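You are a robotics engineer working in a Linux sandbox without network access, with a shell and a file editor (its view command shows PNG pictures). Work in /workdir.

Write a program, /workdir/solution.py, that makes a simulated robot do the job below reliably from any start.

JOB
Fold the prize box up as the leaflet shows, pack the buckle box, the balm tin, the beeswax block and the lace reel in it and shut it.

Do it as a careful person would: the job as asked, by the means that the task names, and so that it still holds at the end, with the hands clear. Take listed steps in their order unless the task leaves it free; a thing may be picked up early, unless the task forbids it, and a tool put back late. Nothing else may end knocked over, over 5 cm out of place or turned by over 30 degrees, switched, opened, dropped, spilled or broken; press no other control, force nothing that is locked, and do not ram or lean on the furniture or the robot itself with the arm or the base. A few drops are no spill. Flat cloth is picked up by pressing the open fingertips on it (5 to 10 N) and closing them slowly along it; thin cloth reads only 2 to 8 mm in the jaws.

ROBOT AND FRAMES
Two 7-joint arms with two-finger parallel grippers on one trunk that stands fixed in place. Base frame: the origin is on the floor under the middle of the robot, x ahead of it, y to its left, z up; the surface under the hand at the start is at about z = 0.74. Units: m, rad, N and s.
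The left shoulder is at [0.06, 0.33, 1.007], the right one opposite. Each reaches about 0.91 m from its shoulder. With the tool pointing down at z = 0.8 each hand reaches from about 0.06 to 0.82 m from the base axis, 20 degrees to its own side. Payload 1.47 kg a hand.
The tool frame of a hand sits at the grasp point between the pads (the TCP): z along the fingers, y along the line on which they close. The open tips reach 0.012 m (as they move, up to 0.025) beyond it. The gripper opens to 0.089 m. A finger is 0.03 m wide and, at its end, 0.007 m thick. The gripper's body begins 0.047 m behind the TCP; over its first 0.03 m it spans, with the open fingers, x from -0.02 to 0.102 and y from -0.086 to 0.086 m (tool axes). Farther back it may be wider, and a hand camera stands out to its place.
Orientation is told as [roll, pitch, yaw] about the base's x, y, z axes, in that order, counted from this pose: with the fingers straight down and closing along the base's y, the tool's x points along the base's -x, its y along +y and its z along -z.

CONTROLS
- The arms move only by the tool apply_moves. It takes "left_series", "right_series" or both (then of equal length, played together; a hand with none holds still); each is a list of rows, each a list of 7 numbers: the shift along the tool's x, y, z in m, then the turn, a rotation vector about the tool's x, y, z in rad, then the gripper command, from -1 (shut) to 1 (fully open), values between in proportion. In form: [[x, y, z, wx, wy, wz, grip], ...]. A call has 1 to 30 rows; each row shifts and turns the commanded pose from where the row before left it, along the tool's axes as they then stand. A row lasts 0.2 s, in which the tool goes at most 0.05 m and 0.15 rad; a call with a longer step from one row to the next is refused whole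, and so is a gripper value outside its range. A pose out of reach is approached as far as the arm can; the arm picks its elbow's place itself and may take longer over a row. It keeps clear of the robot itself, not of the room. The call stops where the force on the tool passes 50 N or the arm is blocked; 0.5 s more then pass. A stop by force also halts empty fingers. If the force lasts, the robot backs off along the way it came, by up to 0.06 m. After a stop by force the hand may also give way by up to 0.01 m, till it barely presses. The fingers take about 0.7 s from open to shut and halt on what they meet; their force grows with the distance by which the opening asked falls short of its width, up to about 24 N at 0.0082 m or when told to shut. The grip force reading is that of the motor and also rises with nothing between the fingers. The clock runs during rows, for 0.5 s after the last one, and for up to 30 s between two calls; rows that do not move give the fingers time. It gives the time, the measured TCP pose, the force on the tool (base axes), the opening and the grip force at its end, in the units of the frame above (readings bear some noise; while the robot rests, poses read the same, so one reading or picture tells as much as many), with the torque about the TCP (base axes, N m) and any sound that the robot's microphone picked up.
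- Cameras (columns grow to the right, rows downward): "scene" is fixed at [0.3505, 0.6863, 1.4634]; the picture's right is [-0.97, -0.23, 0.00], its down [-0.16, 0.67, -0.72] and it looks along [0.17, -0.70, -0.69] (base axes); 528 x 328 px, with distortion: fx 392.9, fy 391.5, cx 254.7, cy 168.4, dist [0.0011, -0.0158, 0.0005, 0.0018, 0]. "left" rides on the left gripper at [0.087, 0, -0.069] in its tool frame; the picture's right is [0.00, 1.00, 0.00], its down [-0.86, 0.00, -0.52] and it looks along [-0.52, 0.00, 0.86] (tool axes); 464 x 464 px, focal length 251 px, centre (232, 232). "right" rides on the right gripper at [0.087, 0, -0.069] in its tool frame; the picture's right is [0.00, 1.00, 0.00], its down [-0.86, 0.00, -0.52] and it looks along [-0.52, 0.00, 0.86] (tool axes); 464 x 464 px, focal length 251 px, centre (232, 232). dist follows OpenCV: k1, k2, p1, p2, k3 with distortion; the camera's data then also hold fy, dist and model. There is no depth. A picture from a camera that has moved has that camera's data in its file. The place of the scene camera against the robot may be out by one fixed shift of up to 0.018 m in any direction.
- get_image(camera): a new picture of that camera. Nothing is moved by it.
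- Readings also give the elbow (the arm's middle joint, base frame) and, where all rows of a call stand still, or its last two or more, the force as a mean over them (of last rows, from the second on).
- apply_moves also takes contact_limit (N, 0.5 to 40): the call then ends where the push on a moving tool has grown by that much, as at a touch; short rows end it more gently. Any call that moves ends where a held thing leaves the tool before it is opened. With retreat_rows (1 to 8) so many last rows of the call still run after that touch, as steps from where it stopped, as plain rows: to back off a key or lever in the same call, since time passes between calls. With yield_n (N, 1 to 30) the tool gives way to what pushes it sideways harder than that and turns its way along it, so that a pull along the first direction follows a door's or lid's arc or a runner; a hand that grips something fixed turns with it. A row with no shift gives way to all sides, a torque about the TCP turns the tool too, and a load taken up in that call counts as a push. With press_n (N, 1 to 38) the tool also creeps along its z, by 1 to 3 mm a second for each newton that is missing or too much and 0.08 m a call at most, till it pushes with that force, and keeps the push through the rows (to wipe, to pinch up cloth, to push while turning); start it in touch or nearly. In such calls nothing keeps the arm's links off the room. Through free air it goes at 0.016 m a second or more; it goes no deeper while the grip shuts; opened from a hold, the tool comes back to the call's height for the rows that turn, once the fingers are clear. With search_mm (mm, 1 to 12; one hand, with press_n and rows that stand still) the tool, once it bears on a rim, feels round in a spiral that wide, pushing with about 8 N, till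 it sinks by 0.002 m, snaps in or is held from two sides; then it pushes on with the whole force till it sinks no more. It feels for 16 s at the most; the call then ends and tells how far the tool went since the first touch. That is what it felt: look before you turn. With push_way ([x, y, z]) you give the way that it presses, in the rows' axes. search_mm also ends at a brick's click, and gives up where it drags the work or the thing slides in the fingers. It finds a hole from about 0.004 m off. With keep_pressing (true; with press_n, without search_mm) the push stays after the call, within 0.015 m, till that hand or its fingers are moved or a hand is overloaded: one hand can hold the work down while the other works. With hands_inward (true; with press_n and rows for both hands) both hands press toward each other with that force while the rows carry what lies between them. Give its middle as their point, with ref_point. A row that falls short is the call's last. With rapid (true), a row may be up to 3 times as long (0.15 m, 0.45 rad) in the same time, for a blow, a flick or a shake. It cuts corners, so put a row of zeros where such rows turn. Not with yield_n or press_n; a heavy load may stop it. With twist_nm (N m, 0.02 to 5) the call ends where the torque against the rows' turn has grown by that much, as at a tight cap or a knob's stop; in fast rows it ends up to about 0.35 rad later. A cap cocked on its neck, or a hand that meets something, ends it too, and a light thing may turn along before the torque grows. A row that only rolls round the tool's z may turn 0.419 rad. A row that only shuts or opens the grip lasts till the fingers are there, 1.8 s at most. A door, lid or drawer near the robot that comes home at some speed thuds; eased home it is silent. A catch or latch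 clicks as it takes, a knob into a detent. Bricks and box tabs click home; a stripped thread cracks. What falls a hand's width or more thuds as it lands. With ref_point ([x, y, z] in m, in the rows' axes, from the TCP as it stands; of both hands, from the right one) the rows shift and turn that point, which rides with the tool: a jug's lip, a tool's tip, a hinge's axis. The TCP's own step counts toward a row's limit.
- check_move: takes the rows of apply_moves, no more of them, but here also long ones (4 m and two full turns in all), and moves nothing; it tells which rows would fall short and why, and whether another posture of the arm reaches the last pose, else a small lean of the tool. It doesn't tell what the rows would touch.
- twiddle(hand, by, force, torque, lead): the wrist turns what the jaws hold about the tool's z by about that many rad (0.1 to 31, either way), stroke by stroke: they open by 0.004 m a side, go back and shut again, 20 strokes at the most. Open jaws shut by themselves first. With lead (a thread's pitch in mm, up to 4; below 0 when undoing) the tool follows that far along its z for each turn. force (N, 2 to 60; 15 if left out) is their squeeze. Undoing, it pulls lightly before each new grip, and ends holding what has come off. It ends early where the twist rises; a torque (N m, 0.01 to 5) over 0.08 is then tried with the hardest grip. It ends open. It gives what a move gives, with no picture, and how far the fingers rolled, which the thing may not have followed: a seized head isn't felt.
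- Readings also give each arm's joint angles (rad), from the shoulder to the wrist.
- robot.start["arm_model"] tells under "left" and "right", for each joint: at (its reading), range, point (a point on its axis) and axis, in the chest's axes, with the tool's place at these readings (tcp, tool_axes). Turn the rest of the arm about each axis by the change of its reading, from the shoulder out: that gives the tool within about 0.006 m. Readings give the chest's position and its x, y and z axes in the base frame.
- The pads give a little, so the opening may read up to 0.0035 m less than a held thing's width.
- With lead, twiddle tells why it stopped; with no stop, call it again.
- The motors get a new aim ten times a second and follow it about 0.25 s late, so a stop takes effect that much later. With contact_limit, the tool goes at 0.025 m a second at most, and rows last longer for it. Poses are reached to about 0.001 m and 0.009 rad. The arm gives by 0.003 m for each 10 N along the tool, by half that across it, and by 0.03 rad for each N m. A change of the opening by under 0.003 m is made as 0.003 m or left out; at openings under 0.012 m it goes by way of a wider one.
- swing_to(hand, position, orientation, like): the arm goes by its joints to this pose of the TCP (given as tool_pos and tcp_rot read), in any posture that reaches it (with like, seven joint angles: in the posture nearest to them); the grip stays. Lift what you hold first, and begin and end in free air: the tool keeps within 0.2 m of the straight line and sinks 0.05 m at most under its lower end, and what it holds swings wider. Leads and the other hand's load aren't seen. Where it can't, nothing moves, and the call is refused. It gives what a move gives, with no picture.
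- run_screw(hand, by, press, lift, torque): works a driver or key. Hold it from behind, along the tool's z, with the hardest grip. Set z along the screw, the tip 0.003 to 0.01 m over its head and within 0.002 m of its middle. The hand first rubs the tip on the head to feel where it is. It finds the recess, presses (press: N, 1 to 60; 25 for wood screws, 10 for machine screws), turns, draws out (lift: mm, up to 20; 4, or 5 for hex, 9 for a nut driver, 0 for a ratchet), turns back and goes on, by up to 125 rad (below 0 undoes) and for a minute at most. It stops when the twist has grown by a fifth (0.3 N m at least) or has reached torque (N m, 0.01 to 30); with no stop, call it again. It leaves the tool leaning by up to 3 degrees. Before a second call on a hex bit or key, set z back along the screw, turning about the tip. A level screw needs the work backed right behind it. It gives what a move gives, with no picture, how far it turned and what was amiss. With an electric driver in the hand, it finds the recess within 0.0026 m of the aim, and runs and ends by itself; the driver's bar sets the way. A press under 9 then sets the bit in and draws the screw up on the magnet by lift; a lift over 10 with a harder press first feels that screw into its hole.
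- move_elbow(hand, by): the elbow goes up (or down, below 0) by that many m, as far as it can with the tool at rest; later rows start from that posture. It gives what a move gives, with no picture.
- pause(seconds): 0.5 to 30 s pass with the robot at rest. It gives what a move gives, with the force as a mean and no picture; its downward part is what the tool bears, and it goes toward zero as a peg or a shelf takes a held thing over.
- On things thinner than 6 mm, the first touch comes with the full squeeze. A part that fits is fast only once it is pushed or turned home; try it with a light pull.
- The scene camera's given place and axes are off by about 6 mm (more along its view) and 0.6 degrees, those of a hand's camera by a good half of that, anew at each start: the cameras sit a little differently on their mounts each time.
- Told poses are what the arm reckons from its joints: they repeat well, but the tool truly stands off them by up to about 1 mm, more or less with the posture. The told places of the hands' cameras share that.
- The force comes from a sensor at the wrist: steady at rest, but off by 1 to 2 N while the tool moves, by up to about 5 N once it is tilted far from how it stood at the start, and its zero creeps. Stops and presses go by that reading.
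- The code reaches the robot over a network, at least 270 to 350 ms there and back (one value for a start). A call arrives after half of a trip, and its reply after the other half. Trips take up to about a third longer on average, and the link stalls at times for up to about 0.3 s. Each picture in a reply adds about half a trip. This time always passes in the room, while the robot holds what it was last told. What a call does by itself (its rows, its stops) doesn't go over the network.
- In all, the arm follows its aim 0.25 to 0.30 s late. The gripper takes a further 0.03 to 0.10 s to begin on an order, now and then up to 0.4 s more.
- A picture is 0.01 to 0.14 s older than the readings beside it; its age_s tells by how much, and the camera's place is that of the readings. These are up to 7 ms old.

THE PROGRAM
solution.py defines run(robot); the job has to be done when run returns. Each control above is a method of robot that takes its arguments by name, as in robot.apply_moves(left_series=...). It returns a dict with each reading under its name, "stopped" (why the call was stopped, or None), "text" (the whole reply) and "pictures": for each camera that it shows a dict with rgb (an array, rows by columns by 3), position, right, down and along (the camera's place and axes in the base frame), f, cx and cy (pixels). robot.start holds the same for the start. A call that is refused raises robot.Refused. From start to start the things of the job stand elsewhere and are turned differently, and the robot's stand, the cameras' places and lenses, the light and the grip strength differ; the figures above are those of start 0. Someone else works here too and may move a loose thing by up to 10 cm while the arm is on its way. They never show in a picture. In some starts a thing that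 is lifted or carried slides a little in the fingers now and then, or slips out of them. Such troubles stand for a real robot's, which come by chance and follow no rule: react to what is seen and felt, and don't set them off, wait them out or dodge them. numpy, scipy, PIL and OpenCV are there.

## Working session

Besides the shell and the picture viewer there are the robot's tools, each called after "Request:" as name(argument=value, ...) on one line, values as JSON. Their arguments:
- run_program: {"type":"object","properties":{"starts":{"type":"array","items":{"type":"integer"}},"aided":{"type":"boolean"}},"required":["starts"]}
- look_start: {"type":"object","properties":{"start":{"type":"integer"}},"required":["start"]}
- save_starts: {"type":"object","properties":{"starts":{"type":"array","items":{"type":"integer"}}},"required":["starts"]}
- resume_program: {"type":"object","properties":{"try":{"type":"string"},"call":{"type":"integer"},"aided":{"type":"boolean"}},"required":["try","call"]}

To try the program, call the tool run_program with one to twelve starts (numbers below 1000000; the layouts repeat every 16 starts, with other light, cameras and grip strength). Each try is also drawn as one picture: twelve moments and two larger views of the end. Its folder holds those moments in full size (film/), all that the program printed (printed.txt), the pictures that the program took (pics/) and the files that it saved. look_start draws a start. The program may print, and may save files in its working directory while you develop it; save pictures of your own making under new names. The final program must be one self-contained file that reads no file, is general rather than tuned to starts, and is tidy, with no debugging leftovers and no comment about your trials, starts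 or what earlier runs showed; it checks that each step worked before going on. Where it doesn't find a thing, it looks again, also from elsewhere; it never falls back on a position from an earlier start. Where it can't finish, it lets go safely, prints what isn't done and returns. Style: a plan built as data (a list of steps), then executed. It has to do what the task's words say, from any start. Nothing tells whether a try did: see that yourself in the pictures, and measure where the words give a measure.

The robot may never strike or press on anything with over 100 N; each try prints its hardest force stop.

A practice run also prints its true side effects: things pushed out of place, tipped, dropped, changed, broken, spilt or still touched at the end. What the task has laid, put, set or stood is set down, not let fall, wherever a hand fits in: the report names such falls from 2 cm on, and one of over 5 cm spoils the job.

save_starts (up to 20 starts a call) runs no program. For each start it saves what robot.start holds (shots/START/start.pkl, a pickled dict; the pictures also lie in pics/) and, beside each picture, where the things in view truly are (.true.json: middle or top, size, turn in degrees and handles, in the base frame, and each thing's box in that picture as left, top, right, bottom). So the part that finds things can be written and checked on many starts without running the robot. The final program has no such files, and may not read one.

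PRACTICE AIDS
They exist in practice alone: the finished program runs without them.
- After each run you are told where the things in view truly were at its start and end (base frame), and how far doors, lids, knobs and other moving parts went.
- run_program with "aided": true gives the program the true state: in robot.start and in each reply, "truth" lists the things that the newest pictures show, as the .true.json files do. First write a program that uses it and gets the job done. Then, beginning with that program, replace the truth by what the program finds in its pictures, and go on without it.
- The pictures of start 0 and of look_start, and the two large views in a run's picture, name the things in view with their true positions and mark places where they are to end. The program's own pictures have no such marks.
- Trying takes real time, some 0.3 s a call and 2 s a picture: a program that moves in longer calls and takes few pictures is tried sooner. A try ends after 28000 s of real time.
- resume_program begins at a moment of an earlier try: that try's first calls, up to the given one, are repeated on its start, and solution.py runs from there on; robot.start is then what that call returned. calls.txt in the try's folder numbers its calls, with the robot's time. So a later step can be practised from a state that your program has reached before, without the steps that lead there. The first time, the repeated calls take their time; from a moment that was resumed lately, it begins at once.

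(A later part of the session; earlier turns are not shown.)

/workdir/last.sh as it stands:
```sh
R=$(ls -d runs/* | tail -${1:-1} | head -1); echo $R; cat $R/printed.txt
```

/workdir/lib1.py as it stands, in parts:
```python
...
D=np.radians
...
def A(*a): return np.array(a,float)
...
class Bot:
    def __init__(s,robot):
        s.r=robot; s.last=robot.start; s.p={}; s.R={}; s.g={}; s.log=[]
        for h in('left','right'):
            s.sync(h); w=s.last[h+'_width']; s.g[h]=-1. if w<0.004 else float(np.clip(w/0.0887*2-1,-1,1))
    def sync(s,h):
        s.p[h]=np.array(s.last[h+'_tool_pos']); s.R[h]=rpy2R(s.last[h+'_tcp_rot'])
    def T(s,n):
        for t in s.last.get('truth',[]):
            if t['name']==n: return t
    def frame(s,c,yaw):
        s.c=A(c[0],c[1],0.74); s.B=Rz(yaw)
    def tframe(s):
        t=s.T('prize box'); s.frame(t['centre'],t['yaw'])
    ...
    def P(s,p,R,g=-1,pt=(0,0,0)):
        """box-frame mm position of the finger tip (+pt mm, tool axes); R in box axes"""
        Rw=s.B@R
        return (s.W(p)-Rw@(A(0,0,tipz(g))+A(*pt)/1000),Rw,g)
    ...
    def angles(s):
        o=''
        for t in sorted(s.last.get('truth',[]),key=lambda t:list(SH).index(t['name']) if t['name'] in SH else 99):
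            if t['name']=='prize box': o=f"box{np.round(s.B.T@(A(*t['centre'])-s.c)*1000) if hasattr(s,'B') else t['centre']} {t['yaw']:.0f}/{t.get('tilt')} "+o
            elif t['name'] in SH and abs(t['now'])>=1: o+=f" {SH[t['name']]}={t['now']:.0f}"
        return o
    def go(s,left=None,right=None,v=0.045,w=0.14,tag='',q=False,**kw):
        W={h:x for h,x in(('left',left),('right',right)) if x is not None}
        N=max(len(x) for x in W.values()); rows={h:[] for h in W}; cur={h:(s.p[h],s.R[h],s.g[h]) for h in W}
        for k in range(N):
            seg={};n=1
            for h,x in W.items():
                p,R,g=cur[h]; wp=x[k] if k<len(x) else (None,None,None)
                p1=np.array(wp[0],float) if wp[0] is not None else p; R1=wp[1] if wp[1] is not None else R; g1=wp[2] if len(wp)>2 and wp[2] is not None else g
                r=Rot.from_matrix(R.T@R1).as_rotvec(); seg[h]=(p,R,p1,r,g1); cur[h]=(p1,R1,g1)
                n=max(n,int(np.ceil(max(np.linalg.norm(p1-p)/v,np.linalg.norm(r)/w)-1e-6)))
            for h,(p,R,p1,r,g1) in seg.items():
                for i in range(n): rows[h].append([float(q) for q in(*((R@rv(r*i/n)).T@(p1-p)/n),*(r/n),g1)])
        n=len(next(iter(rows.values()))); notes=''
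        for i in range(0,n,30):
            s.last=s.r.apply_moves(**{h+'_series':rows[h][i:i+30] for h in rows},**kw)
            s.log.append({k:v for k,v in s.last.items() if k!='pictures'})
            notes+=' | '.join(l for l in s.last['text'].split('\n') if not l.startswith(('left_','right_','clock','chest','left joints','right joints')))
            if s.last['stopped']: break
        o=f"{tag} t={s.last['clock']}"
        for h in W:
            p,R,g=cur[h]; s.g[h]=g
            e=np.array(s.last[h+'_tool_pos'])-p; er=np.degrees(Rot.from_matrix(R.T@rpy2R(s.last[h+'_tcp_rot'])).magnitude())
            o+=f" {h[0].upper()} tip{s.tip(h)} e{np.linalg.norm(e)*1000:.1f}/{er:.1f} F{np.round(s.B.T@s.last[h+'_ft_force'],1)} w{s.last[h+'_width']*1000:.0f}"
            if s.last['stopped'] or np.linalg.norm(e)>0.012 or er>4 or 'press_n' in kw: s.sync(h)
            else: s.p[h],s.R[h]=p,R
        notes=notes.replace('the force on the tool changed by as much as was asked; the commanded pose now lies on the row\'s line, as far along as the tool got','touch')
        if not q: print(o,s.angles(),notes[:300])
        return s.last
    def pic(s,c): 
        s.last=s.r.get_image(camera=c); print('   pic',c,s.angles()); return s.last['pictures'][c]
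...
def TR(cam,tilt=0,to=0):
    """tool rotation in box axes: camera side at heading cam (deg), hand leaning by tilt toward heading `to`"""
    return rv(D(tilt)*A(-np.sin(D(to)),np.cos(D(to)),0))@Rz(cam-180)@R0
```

Request:
run_program(starts=[11], aided=true)

```text
start 11: the program ran to its end; ended at 24 s after 16 calls; force stops 0; side effects: prize box is still touched; prize box right side is still touched; picture: runs/006_start11/film.png
truly, at the start (base frame, m): prize box middle [0.411, -0.125, 0.741], turned -90.0 degrees; buckle box middle [0.55, 0.165, 0.762], turned -147.0 degrees; prize box inside top [0.412, -0.125, 0.743], turned -90.0 degrees; balm tin middle [0.491, 0.258, 0.762], turned -147.0 degrees; beeswax block middle [0.406, 0.204, 0.761], turned -147.0 degrees; lace reel middle [0.466, 0.111, 0.762], turned -147.0 degrees; prize box back wall middle [0.512, -0.124, 0.741], turned to -0.0 degrees (shut 90.0, open 0.0); prize box left back ear middle [0.511, -0.008, 0.741], turned to 0.0 degrees (shut 90.0, open 0.0); prize box left side middle [0.41, -0.009, 0.741], turned to 0.0 degrees (shut 90.0, open 0.0); prize box lid middle [0.608, -0.124, 0.741], turned to 0.0 degrees (shut 90.0, open 0.0); prize box right back ear middle [0.512, -0.24, 0.741], turned to 0.0 degrees (shut 90.0, open 0.0); prize box right side middle [0.411, -0.241, 0.741], turned to 0.0 degrees (shut 90.0, open 0.0); prize box left lid wing middle [0.611, -0.018, 0.741], turned to 0.0 degrees (shut 90.0, open 0.0); prize box front wall middle [0.309, -0.125, 0.741], turned to -0.0 degrees (shut 90.0, open 0.0); prize box right lid wing middle [0.611, -0.23, 0.741], turned to 0.0 degrees (shut 90.0, open 0.0); small prize board middle [0.481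, 0.18, 0.746], turned -147.0 degrees
truly, at the end (base frame, m): prize box middle [0.411, -0.126, 0.743], turned -90.0 degrees; buckle box middle [0.55, 0.165, 0.762], turned -147.0 degrees; prize box inside top [0.413, -0.126, 0.745], turned -90.0 degrees; balm tin middle [0.491, 0.258, 0.762], turned -147.0 degrees; beeswax block middle [0.406, 0.204, 0.761], turned -147.0 degrees; lace reel middle [0.466, 0.111, 0.762], turned -147.0 degrees; prize box right side middle [0.411, -0.241, 0.75], turned to 12.0 degrees (shut 90.0, open 0.0); prize box left side middle [0.412, -0.01, 0.741], turned to 1.0 degrees (shut 90.0, open 0.0); prize box right back ear middle [0.511, -0.242, 0.75], turned to 0.0 degrees (shut 90.0, open 0.0); prize box right front ear middle [0.308, -0.241, 0.75], turned to 0.0 degrees (shut 90.0, open 0.0); prize box left back ear middle [0.512, -0.01, 0.742], turned to 0.0 degrees (shut 90.0, open 0.0); prize box left front ear middle [0.309, -0.009, 0.742], turned to 0.0 degrees (shut 90.0, open 0.0); prize box back wall middle [0.512, -0.126, 0.743], turned to 0.3 degrees (shut 90.0, open 0.0); prize box front wall middle [0.31, -0.125, 0.743], turned to 0.0 degrees (shut 90.0, open 0.0); prize box wall top middle [0.282, -0.125, 0.743], turned to -0.0 degrees (shut 90.0, open 0.0); prize box inner wall middle [0.255, -0.125, 0.743], turned to -0.0 degrees (shut 90.0, open 0.0)
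truly, parts that move: prize box back wall turns from 90 (shut) to 0 (open) degrees: -0 at the start, -0 to 0.3 on the way, 0.3 at the end; prize box left back ear turns from 90 (shut) to 0 (open) degrees: 0 at the start, 0 to 0 on the way, 0 at the end; prize box left side turns from 90 (shut) to 0 (open) degrees: 0 at the start, 0 to 1 on the way, 1 at the end; prize box lid turns from 90 (shut) to 0 (open) degrees: 0 at the start, 0 to 0 on the way, 0 at the end; prize box right back ear turns from 90 (shut) to 0 (open) degrees: 0 at the start, 0 to 0 on the way, 0 at the end; prize box right side turns from 90 (shut) to 0 (open) degrees: 0 at the start, 0 to 12 on the way, 12 at the end; prize box left lid wing turns from 90 (shut) to 0 (open) degrees: 0 at the start, 0 to 0 on the way, 0 at the end; prize box front wall turns from 90 (shut) to 0 (open) degrees: -0 at the start, -0 to -0 on the way, 0 at the end
 t=2.9 L tip[-69.9   0.3  11.3] e0.7/0.2 F[-0.1  0.1 -0.1] w0 R tip[160.    0.  149.8] e0.2/0.2 F[-0.1  0.   0. ] w0 box[0. 0. 1.] -90/0  
 t=4.8 L tip[-69.9   0.3   5.6] e5.6/0.2 F[0.  0.1 0.5] w0 box[0. 0. 1.] -90/0  stopped in row 5 (left hand): touch
 t=6.3 L tip[-69.4   0.5   4.1] e1.7/0.4 F[-6.3 -4.4 18.1] w0 box[ 1. -0.  1.] -90/0  
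===== pad3
down [146.7  -0.3   1.1]
   143.0 [142.9   0.3   0.9] [ 1.5 -0.   2.6] box[ 1. -0.  1.] -90/0 
   142.0 [142.7   0.3   0.9] [ 1.6 -0.5  3.3] box[ 1. -0.  1.] -90/0 
   141.0 [141.3   0.3   0.8] [ 2.6 -0.2  3.2] box[ 1. -0.  1.] -90/0 
   140.0 [141.3   0.3   0.8] [5.2 0.2 3.5] box[ 1. -0.  1.] -90/0 
   139.0 [141.3   0.3   0.8] [5.1 0.1 3.6] box[ 1. -0.  1.] -90/0 
   138.0 [141.2   0.3   0.8] [7.9 0.7 3.7] box[ 1. -0.  1.] -90/0 
3 t=18.6 R tip[96.6  0.4  4.1] e3.5/0.4 F[ 7.8  2.3 -0.4] w89 box[ 1. -0.  1.] -90/0  RS=1 
6 t=19.9 R tip[96.4  0.2  6.3] e3.6/0.4 F[ 8.   0.9 -1.1] w89 box[ 1. -0.  1.] -90/0  RS=4 
12 t=21.4 R tip[95.9  0.  11. ] e3.8/0.5 F[ 8.   1.  -1.5] w89 box[ 1. -0.  2.] -90/0  RS=9 
20 t=23.1 R tip[95.1 -0.5 16.9] e4.9/0.5 F[10.3  1.7 -1. ] w89 box[ 1. -0.  3.] -90/1  RS=12 LS=1 
   pic scene box[ 1. -0.  3.] -90/1  RS=12 LS=1
```

```bash
cd /workdir; sh last.sh | cut -c1-150
```

```text
runs/006_start11
 t=2.9 L tip[-69.9   0.3  11.3] e0.7/0.2 F[-0.1  0.1 -0.1] w0 R tip[160.    0.  149.8] e0.2/0.2 F[-0.1  0.   0. ] w0 box[0. 0. 1.] -90/0  
 t=4.8 L tip[-69.9   0.3   5.6] e5.6/0.2 F[0.  0.1 0.5] w0 box[0. 0. 1.] -90/0  stopped in row 5 (left hand): touch
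 t=6.3 L tip[-69.4   0.5   4.1] e1.7/0.4 F[-6.3 -4.4 18.1] w0 box[ 1. -0.  1.] -90/0  
===== pad3
down [146.7  -0.3   1.1]
   143.0 [142.9   0.3   0.9] [ 1.5 -0.   2.6] box[ 1. -0.  1.] -90/0 
   142.0 [142.7   0.3   0.9] [ 1.6 -0.5  3.3] box[ 1. -0.  1.] -90/0 
   141.0 [141.3   0.3   0.8] [ 2.6 -0.2  3.2] box[ 1. -0.  1.] -90/0 
   140.0 [141.3   0.3   0.8] [5.2 0.2 3.5] box[ 1. -0.  1.] -90/0 
   139.0 [141.3   0.3   0.8] [5.1 0.1 3.6] box[ 1. -0.  1.] -90/0 
   138.0 [141.2   0.3   0.8] [7.9 0.7 3.7] box[ 1. -0.  1.] -90/0 
3 t=18.6 R tip[96.6  0.4  4.1] e3.5/0.4 F[ 7.8  2.3 -0.4] w89 box[ 1. -0.  1.] -90/0  RS=1 
6 t=19.9 R tip[96.4  0.2  6.3] e3.6/0.4 F[ 8.   0.9 -1.1] w89 box[ 1. -0.  1.] -90/0  RS=4 
12 t=21.4 R tip[95.9  0.  11. ] e3.8/0.5 F[ 8.   1.  -1.5] w89 box[ 1. -0.  2.] -90/0  RS=9 
20 t=23.1 R tip[95.1 -0.5 16.9] e4.9/0.5 F[10.3  1.7 -1. ] w89 box[ 1. -0.  3.] -90/1  RS=12 LS=1 
   pic scene box[ 1. -0.  3.] -90/1  RS=12 LS=1
```

```bash
cd /workdir; cat > e3.py <<'E'
def run(robot):
    b=Bot(robot); b.tframe(); P=b.P
    RL=TR(-90,40,170)
    b.go(left=[P((-45,30,150),RL),P((-45,30,12),RL)],right=[P((160,0,150),TR(-90))])
    b.go(left=[P((-45,30,0),RL)],v=0.002,contact_limit=3)
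    b.go(left=[(None,None)]*3,press_n=18,push_way=list(b.R['left'].T@A(0,0,-1)),keep_pressing=True)
    RR=TR(-90,3,0); g=1; pt=(0,-44.4,0)
    Q=lambda x,z,g=1:P((x,0,z),RR,g,(0,-22.2*(g+1),0))
    b.go(right=[Q(146,30),Q(146,6)],q=True)
    b.go(right=[Q(146,-4)],v=0.002,contact_limit=2)
    b.go(right=[Q(146,0),Q(138.5,0),Q(138.5,0)],v=0.002)
    r=47
    for a in(10,20,30,40,50):
        b.go(right=[Q(91.5+r*np.cos(D(a))+1.5*np.sin(D(a)),1+r*np.sin(D(a)))],v=0.003,tag=str(a))
    b.go(right=[Q(140,37)],v=0.01,tag='rel')
    b.go(right=[Q(140,20,-0.2),Q(140,20,-0.2)],v=0.01)
    for x in (110,100,93,85,78,70,62):
        b.go(right=[Q(x,20,-0.2)],v=0.01,tag='push')
        b.go(right=[Q(130,20,-0.2)],v=0.02,tag='   rel')
    for i in range(3):
        b.last=robot.pause(seconds=3); print(b.angles())
    b.pic('scene')
E
cat lib1.py e3.py > solution.py
```

```text
(no output)
```

Request:
run_program(starts=[11], aided=true)

```text
start 11: the program ran to its end; ended at 59 s after 31 calls; force stops 0; side effects: prize box is still touched; picture: runs/007_start11/film.png
truly, at the start (base frame, m): prize box middle [0.411, -0.125, 0.741], turned -90.0 degrees; buckle box middle [0.55, 0.165, 0.762], turned -147.0 degrees; prize box inside top [0.412, -0.125, 0.743], turned -90.0 degrees; balm tin middle [0.491, 0.258, 0.762], turned -147.0 degrees; beeswax block middle [0.406, 0.204, 0.761], turned -147.0 degrees; lace reel middle [0.466, 0.111, 0.762], turned -147.0 degrees; prize box back wall middle [0.512, -0.124, 0.741], turned to -0.0 degrees (shut 90.0, open 0.0); prize box left back ear middle [0.511, -0.008, 0.741], turned to 0.0 degrees (shut 90.0, open 0.0); prize box left side middle [0.41, -0.009, 0.741], turned to 0.0 degrees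 (shut 90.0, open 0.0); prize box lid middle [0.608, -0.124, 0.741], turned to 0.0 degrees (shut 90.0, open 0.0); prize box right back ear middle [0.512, -0.24, 0.741], turned to 0.0 degrees (shut 90.0, open 0.0); prize box right side middle [0.411, -0.241, 0.741], turned to 0.0 degrees (shut 90.0, open 0.0); prize box left lid wing middle [0.611, -0.018, 0.741], turned to 0.0 degrees (shut 90.0, open 0.0); prize box front wall middle [0.309, -0.125, 0.741], turned to -0.0 degrees (shut 90.0, open 0.0); prize box right lid wing middle [0.611, -0.23, 0.741], turned to 0.0 degrees (shut 90.0, open 0.0); small prize board middle [0.481, 0.18, 0.746], turned -147.0 degrees
truly, at the end (base frame, m): prize box middle [0.412, -0.127, 0.741], turned -90.0 degrees; buckle box middle [0.55, 0.165, 0.762], turned -147.0 degrees; prize box inside top [0.414, -0.127, 0.743], turned -90.0 degrees; balm tin middle [0.491, 0.258, 0.762], turned -147.0 degrees; beeswax block middle [0.406, 0.204, 0.761], turned -147.0 degrees; lace reel middle [0.466, 0.111, 0.762], turned -147.0 degrees; prize box right side middle [0.412, -0.243, 0.742], turned to 0.1 degrees (shut 90.0, open 0.0); prize box left side middle [0.413, -0.01, 0.742], turned to 0.0 degrees (shut 90.0, open 0.0); prize box left back ear middle [0.514, -0.011, 0.742], turned to 0.0 degrees (shut 90.0, open 0.0); prize box back wall middle [0.513, -0.127, 0.741], turned to 0.0 degrees (shut 90.0, open 0.0); prize box right front ear middle [0.309, -0.242, 0.742], turned to 0.0 degrees (shut 90.0, open 0.0); prize box right back ear middle [0.512, -0.243, 0.742], turned to 0.0 degrees (shut 90.0, open 0.0); prize box left front ear middle [0.31, -0.01, 0.742], turned to 0.0 degrees (shut 90.0, open 0.0); prize box front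 wall middle [0.311, -0.126, 0.742], turned to -0.0 degrees (shut 90.0, open 0.0); prize box wall top middle [0.283, -0.126, 0.742], turned to -0.0 degrees (shut 90.0, open 0.0); prize box left lid wing middle [0.613, -0.022, 0.742], turned to 0.0 degrees (shut 90.0, open 0.0)
truly, parts that move: prize box back wall turns from 90 (shut) to 0 (open) degrees: -0 at the start, -0 to -0 on the way, 0 at the end; prize box left back ear turns from 90 (shut) to 0 (open) degrees: 0 at the start, 0 to 0 on the way, 0 at the end; prize box left side turns from 90 (shut) to 0 (open) degrees: 0 at the start, 0 to 0 on the way, 0 at the end; prize box lid turns from 90 (shut) to 0 (open) degrees: 0 at the start, 0 to 0 on the way, -0 at the end; prize box right back ear turns from 90 (shut) to 0 (open) degrees: 0 at the start, 0 to 0 on the way, 0 at the end; prize box right side turns from 90 (shut) to 0 (open) degrees: 0 at the start, 0 to 8.2 on the way, 0.1 at the end; prize box left lid wing turns from 90 (shut) to 0 (open) degrees: 0 at the start, 0 to 0 on the way, 0 at the end; prize box front wall turns from 90 (shut) to 0 (open) degrees: -0 at the start, -0 to -0 on the way, -0 at the end
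p[-44.5  30.4  11.6] e0.7/0.2 F[-0.1 -0.2  0.1] w0 R tip[160.6   0.  149.7] e0.7/0.2 F[-0.1 -0.2  0.1] w0 box[0. 0. 1.] -90/0  
 t=4.9 L tip[-44.7  30.1   7.4] e7.4/0.2 F[ 0.2 -0.2  0.9] w0 box[0. 0. 1.] -90/0  stopped in row 5 (left hand): touch
 t=6.5 L tip[-44.   30.5   5.4] e2.3/0.8 F[-3.8 -3.3 17. ] w0 box[ 1. -0.  1.] -90/0  
 t=10.1 R tip[102.5  -0.6   2.8] e4.6/0.4 F[-0.1  0.   0.2] w89 box[ 1. -0.  1.] -90/0  stopped in row 4 (right hand): touch
 t=12.2 R tip[96.6  0.8  3.2] e2.7/0.3 F[5.4 0.1 3.4] w89 box[1. 1. 1.] -90/0  
10 t=13.9 R tip[95.9  0.3 10.2] e2.6/0.3 F[ 4.8  1.4 -1.6] w89 box[ 1. -0.  1.] -90/0  RS=8 
20 t=15.4 R tip[91.6 -0.1 19.6] e0.3/0.5 F[-0.2 -0.2  0.2] w89 box[ 1. -0.  1.] -90/0  
30 t=16.9 R tip[88.2  0.2 26.8] e0.4/0.6 F[-0.  -0.3  0.1] w89 box[ 1. -0.  1.] -90/0  
40 t=18.4 R tip[83.9  0.1 33.7] e0.3/0.4 F[ 0.1 -0.  -0.1] w89 box[ 1. -0.  1.] -90/0  
50 t=19.9 R tip[78.3  0.4 39.8] e0.6/0.5 F[0.  0.  0.1] w89 box[ 1. -0.  1.] -90/0  
rel t=21.2 R tip[96.2  0.6 39.5] e0.8/0.5 F[-0.4 -0.1 -0.3] w89 box[1. 1. 1.] -90/0  
 t=22.9 R tip[123.    0.2  21. ] e0.9/0.4 F[-0.  -0.3  0.2] w35 box[1. 1. 1.] -90/0  
push t=24.4 R tip[91.9  0.8 21.2] e0.8/0.4 F[-0.1  0.1 -0.2] w35 box[1. 1. 1.] -90/0  
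   rel t=25.6 R tip[112.3  -0.4  21. ] e0.5/0.5 F[-0.4 -0.2  0.2] w35 box[1. 1. 1.] -90/0  
push t=27.3 R tip[82.3  0.4 21. ] e0.4/0.4 F[-0.2 -0.2 -0.1] w35 box[1. 1. 1.] -90/0  
   rel t=28.6 R tip[112.3   0.1  20.6] e0.4/0.5 F[ 0.1 -0.3 -0.1] w35 box[1. 1. 1.] -90/0  
push t=30.3 R tip[74.9  0.3 21.2] e0.4/0.4 F[ 0.1 -0.3  0. ] w35 box[1. 1. 1.] -90/0  
   rel t=31.6 R tip[113.2   0.3  21.4] e1.2/0.5 F[-0.3 -0.1 -0.1] w35 box[1. 1. 1.] -90/0  
push t=33.5 R tip[66.7  0.1 20.9] e0.4/0.4 F[-0.2 -0.2  0.2] w35 box[1. 1. 1.] -90/0  
   rel t=34.9 R tip[113.    0.5  20.7] e1.0/0.5 F[-0.3 -0.1  0. ] w35 box[1. 1. 1.] -90/0  
push t=37.1 R tip[60.   0.2 20.2] e0.8/0.4 F[0.  0.2 0.1] w35 box[1. 1. 1.] -90/0  
   rel t=38.6 R tip[112.3   0.2  20.5] e0.5/0.5 F[-0.1  0.1  0.1] w35 box[1. 1. 1.] -90/0  
push t=40.6 R tip[51.8  0.8 21. ] e0.8/0.4 F[ 0.   0.1 -0.1] w35 box[1. 1. 1.] -90/0  
   rel t=42.2 R tip[112.1   0.   20.9] e0.1/0.5 F[-0.  -0.1  0.2] w35 box[1. 1. 1.] -90/0  
push t=44.5 R tip[43.8  0.7 21.1] e0.7/0.4 F[-0.1 -0.4  0.3] w35 box[1. 1. 1.] -90/0  
   rel t=46.1 R tip[112.6   0.   21.1] e0.5/0.5 F[ 0.1 -0.1  0. ] w35 box[1. 1. 1.] -90/0  
box[2. 1. 1.] -90/0 
box[2. 1. 1.] -90/0 
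box[2. 1. 1.] -90/0 
   pic scene box[2. 1. 1.] -90/0
```

```bash
cd /workdir; sh last.sh | cut -c1-250
```

```text
runs/007_start11
 t=3.1 L tip[-44.5  30.4  11.6] e0.7/0.2 F[-0.1 -0.2  0.1] w0 R tip[160.6   0.  149.7] e0.7/0.2 F[-0.1 -0.2  0.1] w0 box[0. 0. 1.] -90/0  
 t=4.9 L tip[-44.7  30.1   7.4] e7.4/0.2 F[ 0.2 -0.2  0.9] w0 box[0. 0. 1.] -90/0  stopped in row 5 (left hand): touch
 t=6.5 L tip[-44.   30.5   5.4] e2.3/0.8 F[-3.8 -3.3 17. ] w0 box[ 1. -0.  1.] -90/0  
 t=10.1 R tip[102.5  -0.6   2.8] e4.6/0.4 F[-0.1  0.   0.2] w89 box[ 1. -0.  1.] -90/0  stopped in row 4 (right hand): touch
 t=12.2 R tip[96.6  0.8  3.2] e2.7/0.3 F[5.4 0.1 3.4] w89 box[1. 1. 1.] -90/0  
10 t=13.9 R tip[95.9  0.3 10.2] e2.6/0.3 F[ 4.8  1.4 -1.6] w89 box[ 1. -0.  1.] -90/0  RS=8 
20 t=15.4 R tip[91.6 -0.1 19.6] e0.3/0.5 F[-0.2 -0.2  0.2] w89 box[ 1. -0.  1.] -90/0  
30 t=16.9 R tip[88.2  0.2 26.8] e0.4/0.6 F[-0.  -0.3  0.1] w89 box[ 1. -0.  1.] -90/0  
40 t=18.4 R tip[83.9  0.1 33.7] e0.3/0.4 F[ 0.1 -0.  -0.1] w89 box[ 1. -0.  1.] -90/0  
50 t=19.9 R tip[78.3  0.4 39.8] e0.6/0.5 F[0.  0.  0.1] w89 box[ 1. -0.  1.] -90/0  
rel t=21.2 R tip[96.2  0.6 39.5] e0.8/0.5 F[-0.4 -0.1 -0.3] w89 box[1. 1. 1.] -90/0  
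 t=22.9 R tip[123.    0.2  21. ] e0.9/0.4 F[-0.  -0.3  0.2] w35 box[1. 1. 1.] -90/0  
push t=24.4 R tip[91.9  0.8 21.2] e0.8/0.4 F[-0.1  0.1 -0.2] w35 box[1. 1. 1.] -90/0  
   rel t=25.6 R tip[112.3  -0.4  21. ] e0.5/0.5 F[-0.4 -0.2  0.2] w35 box[1. 1. 1.] -90/0  
push t=27.3 R tip[82.3  0.4 21. ] e0.4/0.4 F[-0.2 -0.2 -0.1] w35 box[1. 1. 1.] -90/0  
   rel t=28.6 R tip[112.3   0.1  20.6] e0.4/0.5 F[ 0.1 -0.3 -0.1] w35 box[1. 1. 1.] -90/0  
push t=30.3 R tip[74.9  0.3 21.2] e0.4/0.4 F[ 0.1 -0.3  0. ] w35 box[1. 1. 1.] -90/0  
   rel t=31.6 R tip[113.2   0.3  21.4] e1.2/0.5 F[-0.3 -0.1 -0.1] w35 box[1. 1. 1.] -90/0  
push t=33.5 R tip[66.7  0.1 20.9] e0.4/0.4 F[-0.2 -0.2  0.2] w35 box[1. 1. 1.] -90/0  
   rel t=34.9 R tip[113.    0.5  20.7] e1.0/0.5 F[-0.3 -0.1  0. ] w35 box[1. 1. 1.] -90/0  
push t=37.1 R tip[60.   0.2 20.2] e0.8/0.4 F[0.  0.2 0.1] w35 box[1. 1. 1.] -90/0  
   rel t=38.6 R tip[112.3   0.2  20.5] e0.5/0.5 F[-0.1  0.1  0.1] w35 box[1. 1. 1.] -90/0  
push t=40.6 R tip[51.8  0.8 21. ] e0.8/0.4 F[ 0.   0.1 -0.1] w35 box[1. 1. 1.] -90/0  
   rel t=42.2 R tip[112.1   0.   20.9] e0.1/0.5 F[-0.  -0.1  0.2] w35 box[1. 1. 1.] -90/0  
push t=44.5 R tip[43.8  0.7 21.1] e0.7/0.4 F[-0.1 -0.4  0.3] w35 box[1. 1. 1.] -90/0  
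   rel t=46.1 R tip[112.6   0.   21.1] e0.5/0.5 F[ 0.1 -0.1  0. ] w35 box[1. 1. 1.] -90/0  
box[2. 1. 1.] -90/0 
box[2. 1. 1.] -90/0 
box[2. 1. 1.] -90/0 
   pic scene box[2. 1. 1.] -90/0 
```

```bash
cd /workdir; cat > e3.py <<'E'
def run(robot):
    b=Bot(robot); b.tframe(); P=b.P
    RL=TR(-90,40,180)
    b.go(left=[P((-35,0,150),RL),P((-35,0,12),RL)],right=[P((160,0,150),TR(-90))])
    b.go(left=[P((-35,0,0),RL)],v=0.002,contact_limit=3)
    b.go(left=[(None,None)]*3,press_n=28,push_way=list(b.R['left'].T@A(0,0,-1)),keep_pressing=True)
    RR=TR(-90,3,0); g=1; pt=(0,-44.4,0)
    Q=lambda x,z,g=1:P((x,0,z),RR,g,(0,-22.2*(g+1),0))
    b.go(right=[Q(146,30),Q(146,6)],q=True)
    b.go(right=[Q(146,-4)],v=0.002,contact_limit=2)
    b.go(right=[Q(146,-0.5),Q(135,-0.5),Q(135,-0.5)],v=0.002)
    r=43.5
    for a in(10,20,30,40,50):
        b.go(right=[Q(91.5+r*np.cos(D(a)),0+47*np.sin(D(a)))],v=0.003,tag=str(a))
    b.go(right=[Q(140,37)],v=0.01,tag='rel')
    if b.T('prize box right side')['now']<10: return
    b.go(right=[Q(146,15,-0.2),Q(146,15,-0.2)],v=0.01)
    for x,z in ((110,17),(100,20),(93,20),(85,20),(78,20),(70,20),(62,20)):
        b.go(right=[Q(x,z,-0.2)],v=0.01,tag='push')
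        b.go(right=[Q(x+22,z,-0.2)],v=0.02,tag='   rel')
    for i in range(3):
        b.last=robot.pause(seconds=3); print(b.angles())
    b.pic('scene')
E
cat lib1.py e3.py > solution.py
```

```text
(no output)
```

Request:
run_program(starts=[11], aided=true)

```text
start 11: the program ran to its end; ended at 56 s after 31 calls; force stops 0; side effects: prize box is still touched; picture: runs/008_start11/film.png
truly, at the start (base frame, m): prize box middle [0.411, -0.125, 0.741], turned -90.0 degrees; buckle box middle [0.55, 0.165, 0.762], turned -147.0 degrees; prize box inside top [0.412, -0.125, 0.743], turned -90.0 degrees; balm tin middle [0.491, 0.258, 0.762], turned -147.0 degrees; beeswax block middle [0.406, 0.204, 0.761], turned -147.0 degrees; lace reel middle [0.466, 0.111, 0.762], turned -147.0 degrees; prize box back wall middle [0.512, -0.124, 0.741], turned to -0.0 degrees (shut 90.0, open 0.0); prize box left back ear middle [0.511, -0.008, 0.741], turned to 0.0 degrees (shut 90.0, open 0.0); prize box left side middle [0.41, -0.009, 0.741], turned to 0.0 degrees (shut 90.0, open 0.0); prize box lid middle [0.608, -0.124, 0.741], turned to 0.0 degrees (shut 90.0, open 0.0); prize box right back ear middle [0.512, -0.24, 0.741], turned to 0.0 degrees (shut 90.0, open 0.0); prize box right side middle [0.411, -0.241, 0.741], turned to 0.0 degrees (shut 90.0, open 0.0); prize box left lid wing middle [0.611, -0.018, 0.741], turned to 0.0 degrees (shut 90.0, open 0.0); prize box front wall middle [0.309, -0.125, 0.741], turned to -0.0 degrees (shut 90.0, open 0.0); prize box right lid wing middle [0.611, -0.23, 0.741], turned to 0.0 degrees (shut 90.0, open 0.0); small prize board middle [0.481, 0.18, 0.746], turned -147.0 degrees
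truly, at the end (base frame, m): prize box middle [0.414, -0.122, 0.741], turned -90.0 degrees; buckle box middle [0.55, 0.165, 0.762], turned -147.0 degrees; prize box inside top [0.416, -0.122, 0.743], turned -90.0 degrees; balm tin middle [0.491, 0.258, 0.762], turned -147.0 degrees; beeswax block middle [0.406, 0.204, 0.761], turned -147.0 degrees; lace reel middle [0.466, 0.111, 0.762], turned -147.0 degrees; prize box right side middle [0.413, -0.238, 0.748], turned to 15.5 degrees (shut 90.0, open 0.0); prize box left side middle [0.415, -0.006, 0.742], turned to 0.0 degrees (shut 90.0, open 0.0); prize box front wall middle [0.313, -0.122, 0.742], turned to 0.2 degrees (shut 90.0, open 0.0); prize box back wall middle [0.515, -0.123, 0.742], turned to 0.0 degrees (shut 90.0, open 0.0); prize box right front ear middle [0.311, -0.237, 0.748], turned to -0.0 degrees (shut 90.0, open 0.0); prize box right back ear middle [0.514, -0.238, 0.748], turned to 0.0 degrees (shut 90.0, open 0.0); prize box left back ear middle [0.515, -0.007, 0.742], turned to 0.1 degrees (shut 90.0, open 0.0); prize box left front ear middle [0.312, -0.006, 0.742], turned to 0.1 degrees (shut 90.0, open 0.0); prize box wall top middle [0.285, -0.122, 0.742], turned to -0.0 degrees (shut 90.0, open 0.0); prize box inner wall middle [0.257, -0.121, 0.742], turned to -0.0 degrees (shut 90.0, open 0.0)
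truly, parts that move: prize box back wall turns from 90 (shut) to 0 (open) degrees: -0 at the start, -0 to -0 on the way, 0 at the end; prize box left back ear turns from 90 (shut) to 0 (open) degrees: 0 at the start, 0 to 0.1 on the way, 0.1 at the end; prize box left side turns from 90 (shut) to 0 (open) degrees: 0 at the start, 0 to 0 on the way, 0 at the end; prize box lid turns from 90 (shut) to 0 (open) degrees: 0 at the start, 0 to 0 on the way, 0 at the end; prize box right back ear turns from 90 (shut) to 0 (open) degrees: 0 at the start, 0 to 0 on the way, 0 at the end; prize box right side turns from 90 (shut) to 0 (open) degrees: 0 at the start, 0 to 48.8 on the way, 15.5 at the end; prize box left lid wing turns from 90 (shut) to 0 (open) degrees: 0 at the start, 0 to 0 on the way, 0 at the end; prize box front wall turns from 90 (shut) to 0 (open) degrees: -0 at the start, -0 to 0.2 on the way, 0.2 at the end
.8] w0 box[0. 0. 1.] -90/0  stopped in row 5 (left hand): touch
 t=6.6 L tip[-34.3   0.2   5.3] e0.9/0.8 F[-7.3 -5.9 29.2] w0 box[0. 0. 1.] -90/0  
 t=10.3 R tip[102.2  -0.4   3.2] e4.9/0.4 F[-0.1  0.3  0.2] w89 box[ 1. -0.  1.] -90/0  stopped in row 4 (right hand): touch
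 t=12.8 R tip[96.2  1.4  3. ] e5.8/0.5 F[11.8  1.9  2.2] w89 box[ 1. -0.  1.] -90/0  
10 t=14.3 R tip[95.6  1.5  9.6] e5.8/0.3 F[10.5  2.4 -0.8] w89 box[ 1. -0.  1.] -90/0  RS=8 
20 t=15.8 R tip[93.8  1.2 17.3] e6.0/0.4 F[11.8  3.  -0.7] w89 box[ 1. -0.  1.] -90/0  RS=17 
30 t=17.3 R tip[90.2  1.4 25.6] e5.5/0.5 F[11.6  2.4  1.4] w89 box[ 1. -0.  1.] -90/0  RS=28 
40 t=18.8 R tip[85.4  1.3 33.3] e5.0/0.7 F[10.4  0.9  3.2] w89 box[ 1. -0.  1.] -90/0  RS=39 
50 t=20.3 R tip[79.   1.2 39.6] e4.1/0.7 F[8.1 0.6 3.7] w89 box[ 1. -0.  1.] -90/0  RS=49 
rel t=21.8 R tip[95.7  0.3 39.3] e0.3/0.2 F[-0.2 -0.2  0.1] w89 box[ 1. -0.  1.] -90/0  RS=20 
 t=23.7 R tip[128.6   0.3  16. ] e0.4/0.1 F[-0.1 -0.1  0.2] w35 box[1. 1. 1.] -90/0  RS=17 
push t=25.5 R tip[91.8  0.5 18.1] e0.7/0.2 F[-0.1 -0.3  0.2] w35 box[-4.  2.  1.] -90/0  RS=17 
   rel t=26.9 R tip[113.9   0.1  18.2] e0.5/0.1 F[-0.  -0.1  0.3] w35 box[-4.  3.  1.] -90/0  RS=16 
push t=28.6 R tip[81.9  0.6 21.1] e0.7/0.1 F[-0.1 -0.1  0.3] w35 box[-4.  3.  1.] -90/0  RS=16 
   rel t=29.9 R tip[104.1   0.7  21.1] e0.7/0.1 F[-0.1  0.   0.3] w35 box[-4.  3.  1.] -90/0  RS=16 
push t=31.4 R tip[74.7  0.6 20.9] e0.9/0.1 F[-0.4 -0.3  0.2] w35 box[-4.  3.  1.] -90/0  RS=16 
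   rel t=32.7 R tip[96.9 -0.3 21.2] e0.6/0.1 F[0.1 0.1 0.1] w35 box[-4.  3.  1.] -90/0  RS=16 
push t=34.2 R tip[66.8  0.3 21.2] e0.6/0.1 F[-0.  -0.1  0.2] w35 box[-4.  3.  1.] -90/0  RS=16 
   rel t=35.5 R tip[89.3 -0.1 20.7] e0.3/0.1 F[0.  0.  0.2] w35 box[-4.  3.  1.] -90/0  RS=16 
push t=37.0 R tip[59.8  0.5 21.2] e0.8/0.1 F[0.2 0.1 0.3] w35 box[-3.  3.  1.] -90/0  RS=16 
   rel t=38.3 R tip[82.4  0.5 21.3] e0.6/0.1 F[-0.3 -0.1  0. ] w35 box[-3.  3.  1.] -90/0  RS=16 
push t=39.9 R tip[52.   0.7 21.6] e1.0/0.1 F[-0.3  0.   0. ] w35 box[-3.  3.  1.] -90/0  RS=16 
   rel t=41.2 R tip[74.4  0.1 21.7] e0.7/0.1 F[-0.2 -0.1  0.1] w35 box[-3.  3.  1.] -90/0  RS=16 
push t=42.7 R tip[43.6  0.7 21.9] e1.4/0.1 F[-0.1  0.2  0. ] w35 box[-3.  3.  1.] -90/0  RS=16 
   rel t=44.0 R tip[66.   0.1 21.9] e1.0/0.1 F[-0.1 -0.1  0.1] w35 box[-3.  3.  1.] -90/0  RS=16 
box[-3.  3.  1.] -90/0  RS=16
box[-3.  3.  1.] -90/0  RS=16
box[-3.  3.  1.] -90/0  RS=16
   pic scene box[-3.  3.  1.] -90/0  RS=16
```

```bash
cd /workdir; sh last.sh | cut -c1-250 | head -12
```

```text
runs/008_start11
 t=3.1 L tip[-35.4   0.1  11.7] e0.5/0.1 F[-0.1 -0.2 -0.1] w0 R tip[160.3   0.2 149.6] e0.5/0.2 F[0.  0.3 0.1] w0 box[0. 0. 1.] -90/0  
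 t=5.0 L tip[-34.6   0.3   6. ] e6.1/0.1 F[ 0.1 -0.2  0.8] w0 box[0. 0. 1.] -90/0  stopped in row 5 (left hand): touch
 t=6.6 L tip[-34.3   0.2   5.3] e0.9/0.8 F[-7.3 -5.9 29.2] w0 box[0. 0. 1.] -90/0  
 t=10.3 R tip[102.2  -0.4   3.2] e4.9/0.4 F[-0.1  0.3  0.2] w89 box[ 1. -0.  1.] -90/0  stopped in row 4 (right hand): touch
 t=12.8 R tip[96.2  1.4  3. ] e5.8/0.5 F[11.8  1.9  2.2] w89 box[ 1. -0.  1.] -90/0  
10 t=14.3 R tip[95.6  1.5  9.6] e5.8/0.3 F[10.5  2.4 -0.8] w89 box[ 1. -0.  1.] -90/0  RS=8 
20 t=15.8 R tip[93.8  1.2 17.3] e6.0/0.4 F[11.8  3.  -0.7] w89 box[ 1. -0.  1.] -90/0  RS=17 
30 t=17.3 R tip[90.2  1.4 25.6] e5.5/0.5 F[11.6  2.4  1.4] w89 box[ 1. -0.  1.] -90/0  RS=28 
40 t=18.8 R tip[85.4  1.3 33.3] e5.0/0.7 F[10.4  0.9  3.2] w89 box[ 1. -0.  1.] -90/0  RS=39 
50 t=20.3 R tip[79.   1.2 39.6] e4.1/0.7 F[8.1 0.6 3.7] w89 box[ 1. -0.  1.] -90/0  RS=49 
rel t=21.8 R tip[95.7  0.3 39.3] e0.3/0.2 F[-0.2 -0.2  0.1] w89 box[ 1. -0.  1.] -90/0  RS=20 
```

```bash
cd /workdir; python3 - <<'E'
s=open('lib1.py').read()
s=s.replace("        notes=notes.replace(","""        for h in('left','right'):
            if h not in W and np.linalg.norm(s.last[h+'_ft_force'])>2: o+=f" ({h[0]}F{np.round(s.B.T@s.last[h+'_ft_force'])})"
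        notes=notes.replace(""")
open('lib1.py','w').write(s)
E
cat > e3.py <<'E'
def run(robot):
    b=Bot(robot); b.frame((0.411,-0.125),-90); P=b.P
    RR=TR(-90,3,0)
    Q=lambda x,z,g=1:P((x,0,z),RR,g,(0,-22.2*(g+1),0))
    def arc(a,r,g,off=1.5): return Q(91.5+r*np.cos(D(a))+off*np.sin(D(a)),1.5+r*np.sin(D(a))-off*np.cos(D(a)),g)
    b.go(right=[arc(55,42,1),arc(60,38,0.5),arc(65,36,0)],v=0.004)
    g=0
    for top in (90,110,130,150,170):
        a0=max(65,top-50)
        b.go(right=[arc(a,36,g) for a in np.arange(a0,top+1,5)],v=0.01,tag=f'push{top}')
        g=-0.6
        b.go(right=[arc(a,36,g) for a in np.arange(top,top-65,-5)],v=0.01,tag='   rel')
        b.last=robot.pause(seconds=3); print(b.angles())
    for i in range(3):
        b.last=robot.pause(seconds=5); print(b.angles())
    b.pic('scene')
E
cat lib1.py e3.py > solution.py; cat runs/008_start11/calls.txt | head -12
```

```text
1 3.1 s apply_moves
2 5.0 s apply_moves
3 6.6 s apply_moves
4 8.5 s apply_moves
5 10.3 s apply_moves
6 12.8 s apply_moves
7 14.3 s apply_moves
8 15.8 s apply_moves
9 17.3 s apply_moves
10 18.8 s apply_moves
11 20.3 s apply_moves
12 21.8 s apply_moves
```

Request:
resume_program(try="runs/008_start11", call=11, aided=true)

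```text
start 11: the program ran to its end; ended at 96 s after 20 calls; force stops 0; side effects: prize box is still touched; prize box right side is still touched; picture: runs/009_start11/film.png
truly, at the start (base frame, m): prize box middle [0.411, -0.125, 0.741], turned -90.0 degrees; buckle box middle [0.55, 0.165, 0.762], turned -147.0 degrees; prize box inside top [0.412, -0.125, 0.743], turned -90.0 degrees; balm tin middle [0.491, 0.258, 0.762], turned -147.0 degrees; beeswax block middle [0.406, 0.204, 0.761], turned -147.0 degrees; lace reel middle [0.466, 0.111, 0.762], turned -147.0 degrees; prize box back wall middle [0.512, -0.124, 0.741], turned to -0.0 degrees (shut 90.0, open 0.0); prize box left back ear middle [0.511, -0.008, 0.741], turned to 0.0 degrees (shut 90.0, open 0.0); prize box left side middle [0.41, -0.009, 0.741], turned to 0.0 degrees (shut 90.0, open 0.0); prize box lid middle [0.608, -0.124, 0.741], turned to 0.0 degrees (shut 90.0, open 0.0); prize box right back ear middle [0.512, -0.24, 0.741], turned to 0.0 degrees (shut 90.0, open 0.0); prize box right side middle [0.411, -0.241, 0.741], turned to 0.0 degrees (shut 90.0, open 0.0); prize box left lid wing middle [0.611, -0.018, 0.741], turned to 0.0 degrees (shut 90.0, open 0.0); prize box front wall middle [0.309, -0.125, 0.741], turned to -0.0 degrees (shut 90.0, open 0.0); prize box right lid wing middle [0.611, -0.23, 0.741], turned to 0.0 degrees (shut 90.0, open 0.0); small prize board middle [0.481, 0.18, 0.746], turned -147.0 degrees
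truly, at the end (base frame, m): prize box middle [0.413, -0.127, 0.741], turned -90.0 degrees; buckle box middle [0.55, 0.165, 0.762], turned -147.0 degrees; prize box inside top [0.415, -0.127, 0.743], turned -90.0 degrees; balm tin middle [0.491, 0.258, 0.762], turned -147.0 degrees; beeswax block middle [0.406, 0.204, 0.761], turned -147.0 degrees; lace reel middle [0.466, 0.111, 0.762], turned -147.0 degrees; prize box right side middle [0.413, -0.206, 0.763], turned to 118.2 degrees (shut 90.0, open 0.0); prize box left side middle [0.413, -0.01, 0.742], turned to 0.0 degrees (shut 90.0, open 0.0); prize box right front ear middle [0.317, -0.222, 0.772], turned to -38.0 degrees (shut 90.0, open 0.0); prize box right back ear middle [0.508, -0.222, 0.771], turned to -38.0 degrees (shut 90.0, open 0.0); prize box front wall middle [0.312, -0.126, 0.742], turned to 0.0 degrees (shut 90.0, open 0.0); prize box back wall middle [0.514, -0.127, 0.741], turned to 0.0 degrees (shut 90.0, open 0.0); prize box left back ear middle [0.514, -0.011, 0.742], turned to 0.0 degrees (shut 90.0, open 0.0); prize box left front ear middle [0.311, -0.01, 0.742], turned to -0.0 degrees (shut 90.0, open 0.0); prize box wall top middle [0.284, -0.126, 0.742], turned to -0.0 degrees (shut 90.0, open 0.0); prize box inner wall middle [0.256, -0.126, 0.742], turned to -0.0 degrees (shut 90.0, open 0.0)
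truly, parts that move: prize box back wall turns from 90 (shut) to 0 (open) degrees: -0 at the start, -0 to -0 on the way, 0 at the end; prize box left back ear turns from 90 (shut) to 0 (open) degrees: 0 at the start, 0 to 0 on the way, 0 at the end; prize box left side turns from 90 (shut) to 0 (open) degrees: 0 at the start, 0 to 0 on the way, 0 at the end; prize box lid turns from 90 (shut) to 0 (open) degrees: 0 at the start, 0 to 0 on the way, 0 at the end; prize box right back ear turns from 90 (shut) to 0 (open) degrees: 0 at the start, -75.9 to 0 on the way, -38 at the end; prize box right side turns from 90 (shut) to 0 (open) degrees: 0 at the start, 0 to 160.8 on the way, 118.2 at the end; prize box left lid wing turns from 90 (shut) to 0 (open) degrees: 0 at the start, 0 to 0 on the way, 0 at the end; prize box front wall turns from 90 (shut) to 0 (open) degrees: -0 at the start, -0 to -0 on the way, 0 at the end
 t=23.3 R tip[90.9  1.6 43.2] e9.8/1.2 F[18.5 -7.4 26. ] w50 (lF[-8. -5. 29.]) box[0. 1. 1.] -90/0  RS=60 
push90 t=25.4 R tip[67.7 -0.3 39.1] e2.9/0.6 F[ 2.  -0.3  3.2] w45 (lF[-8. -5. 29.]) box[0. 1. 1.] -90/0  RS=99 
   rel t=30.1 R tip[110.3  -0.2  17.5] e4.2/0.8 F[ 0.8 -0.6 -0.1] w18 (lF[-7. -5. 29.]) box[0. 1. 1.] -90/0  RS=55 
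box[1. 1. 1.] -90/0  RS=55
push110 t=37.3 R tip[68.9  0.2 35.2] e2.8/0.6 F[ 4.1 -0.5  0. ] w19 (lF[-7. -5. 29.]) box[1. 1. 1.] -90/0  RS=115 
   rel t=40.8 R tip[102.6   0.3  27.4] e4.2/0.8 F[ 0.4 -0.   0.1] w18 (lF[-6. -4. 29.]) box[1. 1. 1.] -90/0  RS=67 
box[1. 1. 1.] -90/0  RS=67
push130 t=48.0 R tip[57.5  0.3 30.3] e3.0/0.6 F[ 4.3 -0.3  0.7] w19 (lF[-6. -4. 28.]) box[1. 1. 1.] -90/0  RS=134 
   rel t=51.5 R tip[92.4  0.1 34.3] e3.8/0.9 F[ 0.1 -0.3  0.1] w18 (lF[-6. -4. 28.]) box[1. 1. 1.] -90/0  RS=80 
box[1. 1. 1.] -90/0  RS=80
push150 t=58.6 R tip[52.1  0.3 25.4] e4.2/0.3 F[12.  -3.7 11.3] w20 (lF[-5. -3. 28.]) box[1. 1. 1.] -90/0  RS=144 RFE=-18 RBE=-18 
   rel t=62.9 R tip[80.2 -0.6 36.3] e4.1/0.8 F[1.3 0.6 0.5] w18 (lF[-5. -4. 28.]) box[1. 2. 1.] -90/0  RS=98 RFE=-9 RBE=-9 
box[1. 2. 1.] -90/0  RS=98 RFE=-9 RBE=-9
push170 t=70.2 R tip[46.8 -0.5 15.9] e6.3/0.3 F[12.  -7.5 19.6] w20 (lF[-5. -3. 27.]) box[1. 2. 1.] -90/0  RS=161 RFE=-76 RBE=-76 
   rel t=73.7 R tip[67.5 -0.7 34.8] e4.3/0.9 F[ 0.4 -0.8  1. ] w18 (lF[-5. -3. 28.]) box[1. 2. 1.] -90/0  RS=118 RFE=-38 RBE=-38 
box[1. 2. 1.] -90/0  RS=118 RFE=-38 RBE=-38
box[1. 2. 1.] -90/0  RS=118 RFE=-38 RBE=-38
box[1. 2. 1.] -90/0  RS=118 RFE=-38 RBE=-38
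box[2. 2. 1.] -90/0  RS=118 RFE=-38 RBE=-38
   pic scene box[2. 2. 1.] -90/0  RS=118 RFE=-38 RBE=-38
```

```bash
cd /workdir; sh last.sh | cut -c1-250 | head -5
```

```text
runs/009_start11
 t=23.3 R tip[90.9  1.6 43.2] e9.8/1.2 F[18.5 -7.4 26. ] w50 (lF[-8. -5. 29.]) box[0. 1. 1.] -90/0  RS=60 
push90 t=25.4 R tip[67.7 -0.3 39.1] e2.9/0.6 F[ 2.  -0.3  3.2] w45 (lF[-8. -5. 29.]) box[0. 1. 1.] -90/0  RS=99 
   rel t=30.1 R tip[110.3  -0.2  17.5] e4.2/0.8 F[ 0.8 -0.6 -0.1] w18 (lF[-7. -5. 29.]) box[0. 1. 1.] -90/0  RS=55 
box[1. 1. 1.] -90/0  RS=55
```

```bash
cd /workdir; cat > e3.py <<'E'
def run(robot):
    b=Bot(robot); b.frame((0.412,-0.1255),-90); P=b.P
    RR=TR(-90,3,0)
    Q=lambda x,z,g=1:P((x,0,z),RR,g,(0,-22.2*(g+1),0))
    b.go(right=[Q(150,37)],v=0.01); b.sync('right')
    b.go(right=[Q(150,60)],v=0.02)
    RR=TR(-90,15,0)
    C=lambda x,z:P((x,0,z),RR,-1,(0,6,0))
    def arc(a,r=38,off=1.5): return C(91.5+r*np.cos(D(a))+off*np.sin(D(a)),1.5+r*np.sin(D(a))-off*np.cos(D(a)))
    b.go(right=[C(150,60),C(150,60),C(150,60),C(150,5),C(135,5)],v=0.02)
    def wait(ts):
        for t in ts:
            b.last=robot.pause(seconds=t); print('  wait',t,b.angles(),np.round(b.B.T@b.last['right_ft_force'],1))
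    b.go(right=[arc(a) for a in range(10,91,10)],v=0.01,tag='90'); wait([1])
    b.go(right=[arc(a) for a in range(80,19,-10)],v=0.01,tag='rel'); wait([2,4])
    b.go(right=[arc(a) for a in range(30,91,10)],v=0.01,tag='90'); wait([1,5,14])
    b.go(right=[arc(a) for a in range(80,19,-10)],v=0.01,tag='rel'); wait([2,4])
    b.go(right=([arc(a) for a in (40,65,90,65,40,20)])*4+[arc(a) for a in (40,65,90)],v=0.02,tag='cyc');wait([1])
    b.go(right=[arc(a) for a in range(80,19,-10)],v=0.01,tag='rel'); wait([2,4])
    b.go(right=[arc(a) for a in range(30,136,15)],v=0.01,tag='135'); wait([1])
    for a in(110,90,70,50): b.go(right=[arc(a+10),arc(a)],v=0.01,tag='back')
    wait([2,4,10])
    print(b.last['text'])
    for yy in (0.3,):
        for name,Rr in (('vert',TR(-90)),('vertx',TR(180)),):
            p,R,g=P((-20,0,60),Rr)
            R1=b.R['right']; print(name,robot.check_move(right_series=[[*(R1.T@(p-b.p['right'])),*Rot.from_matrix(R1.T@R).as_rotvec(),-1]])['text'])
E
cat lib1.py e3.py > solution.py
```

```text
(no output)
```

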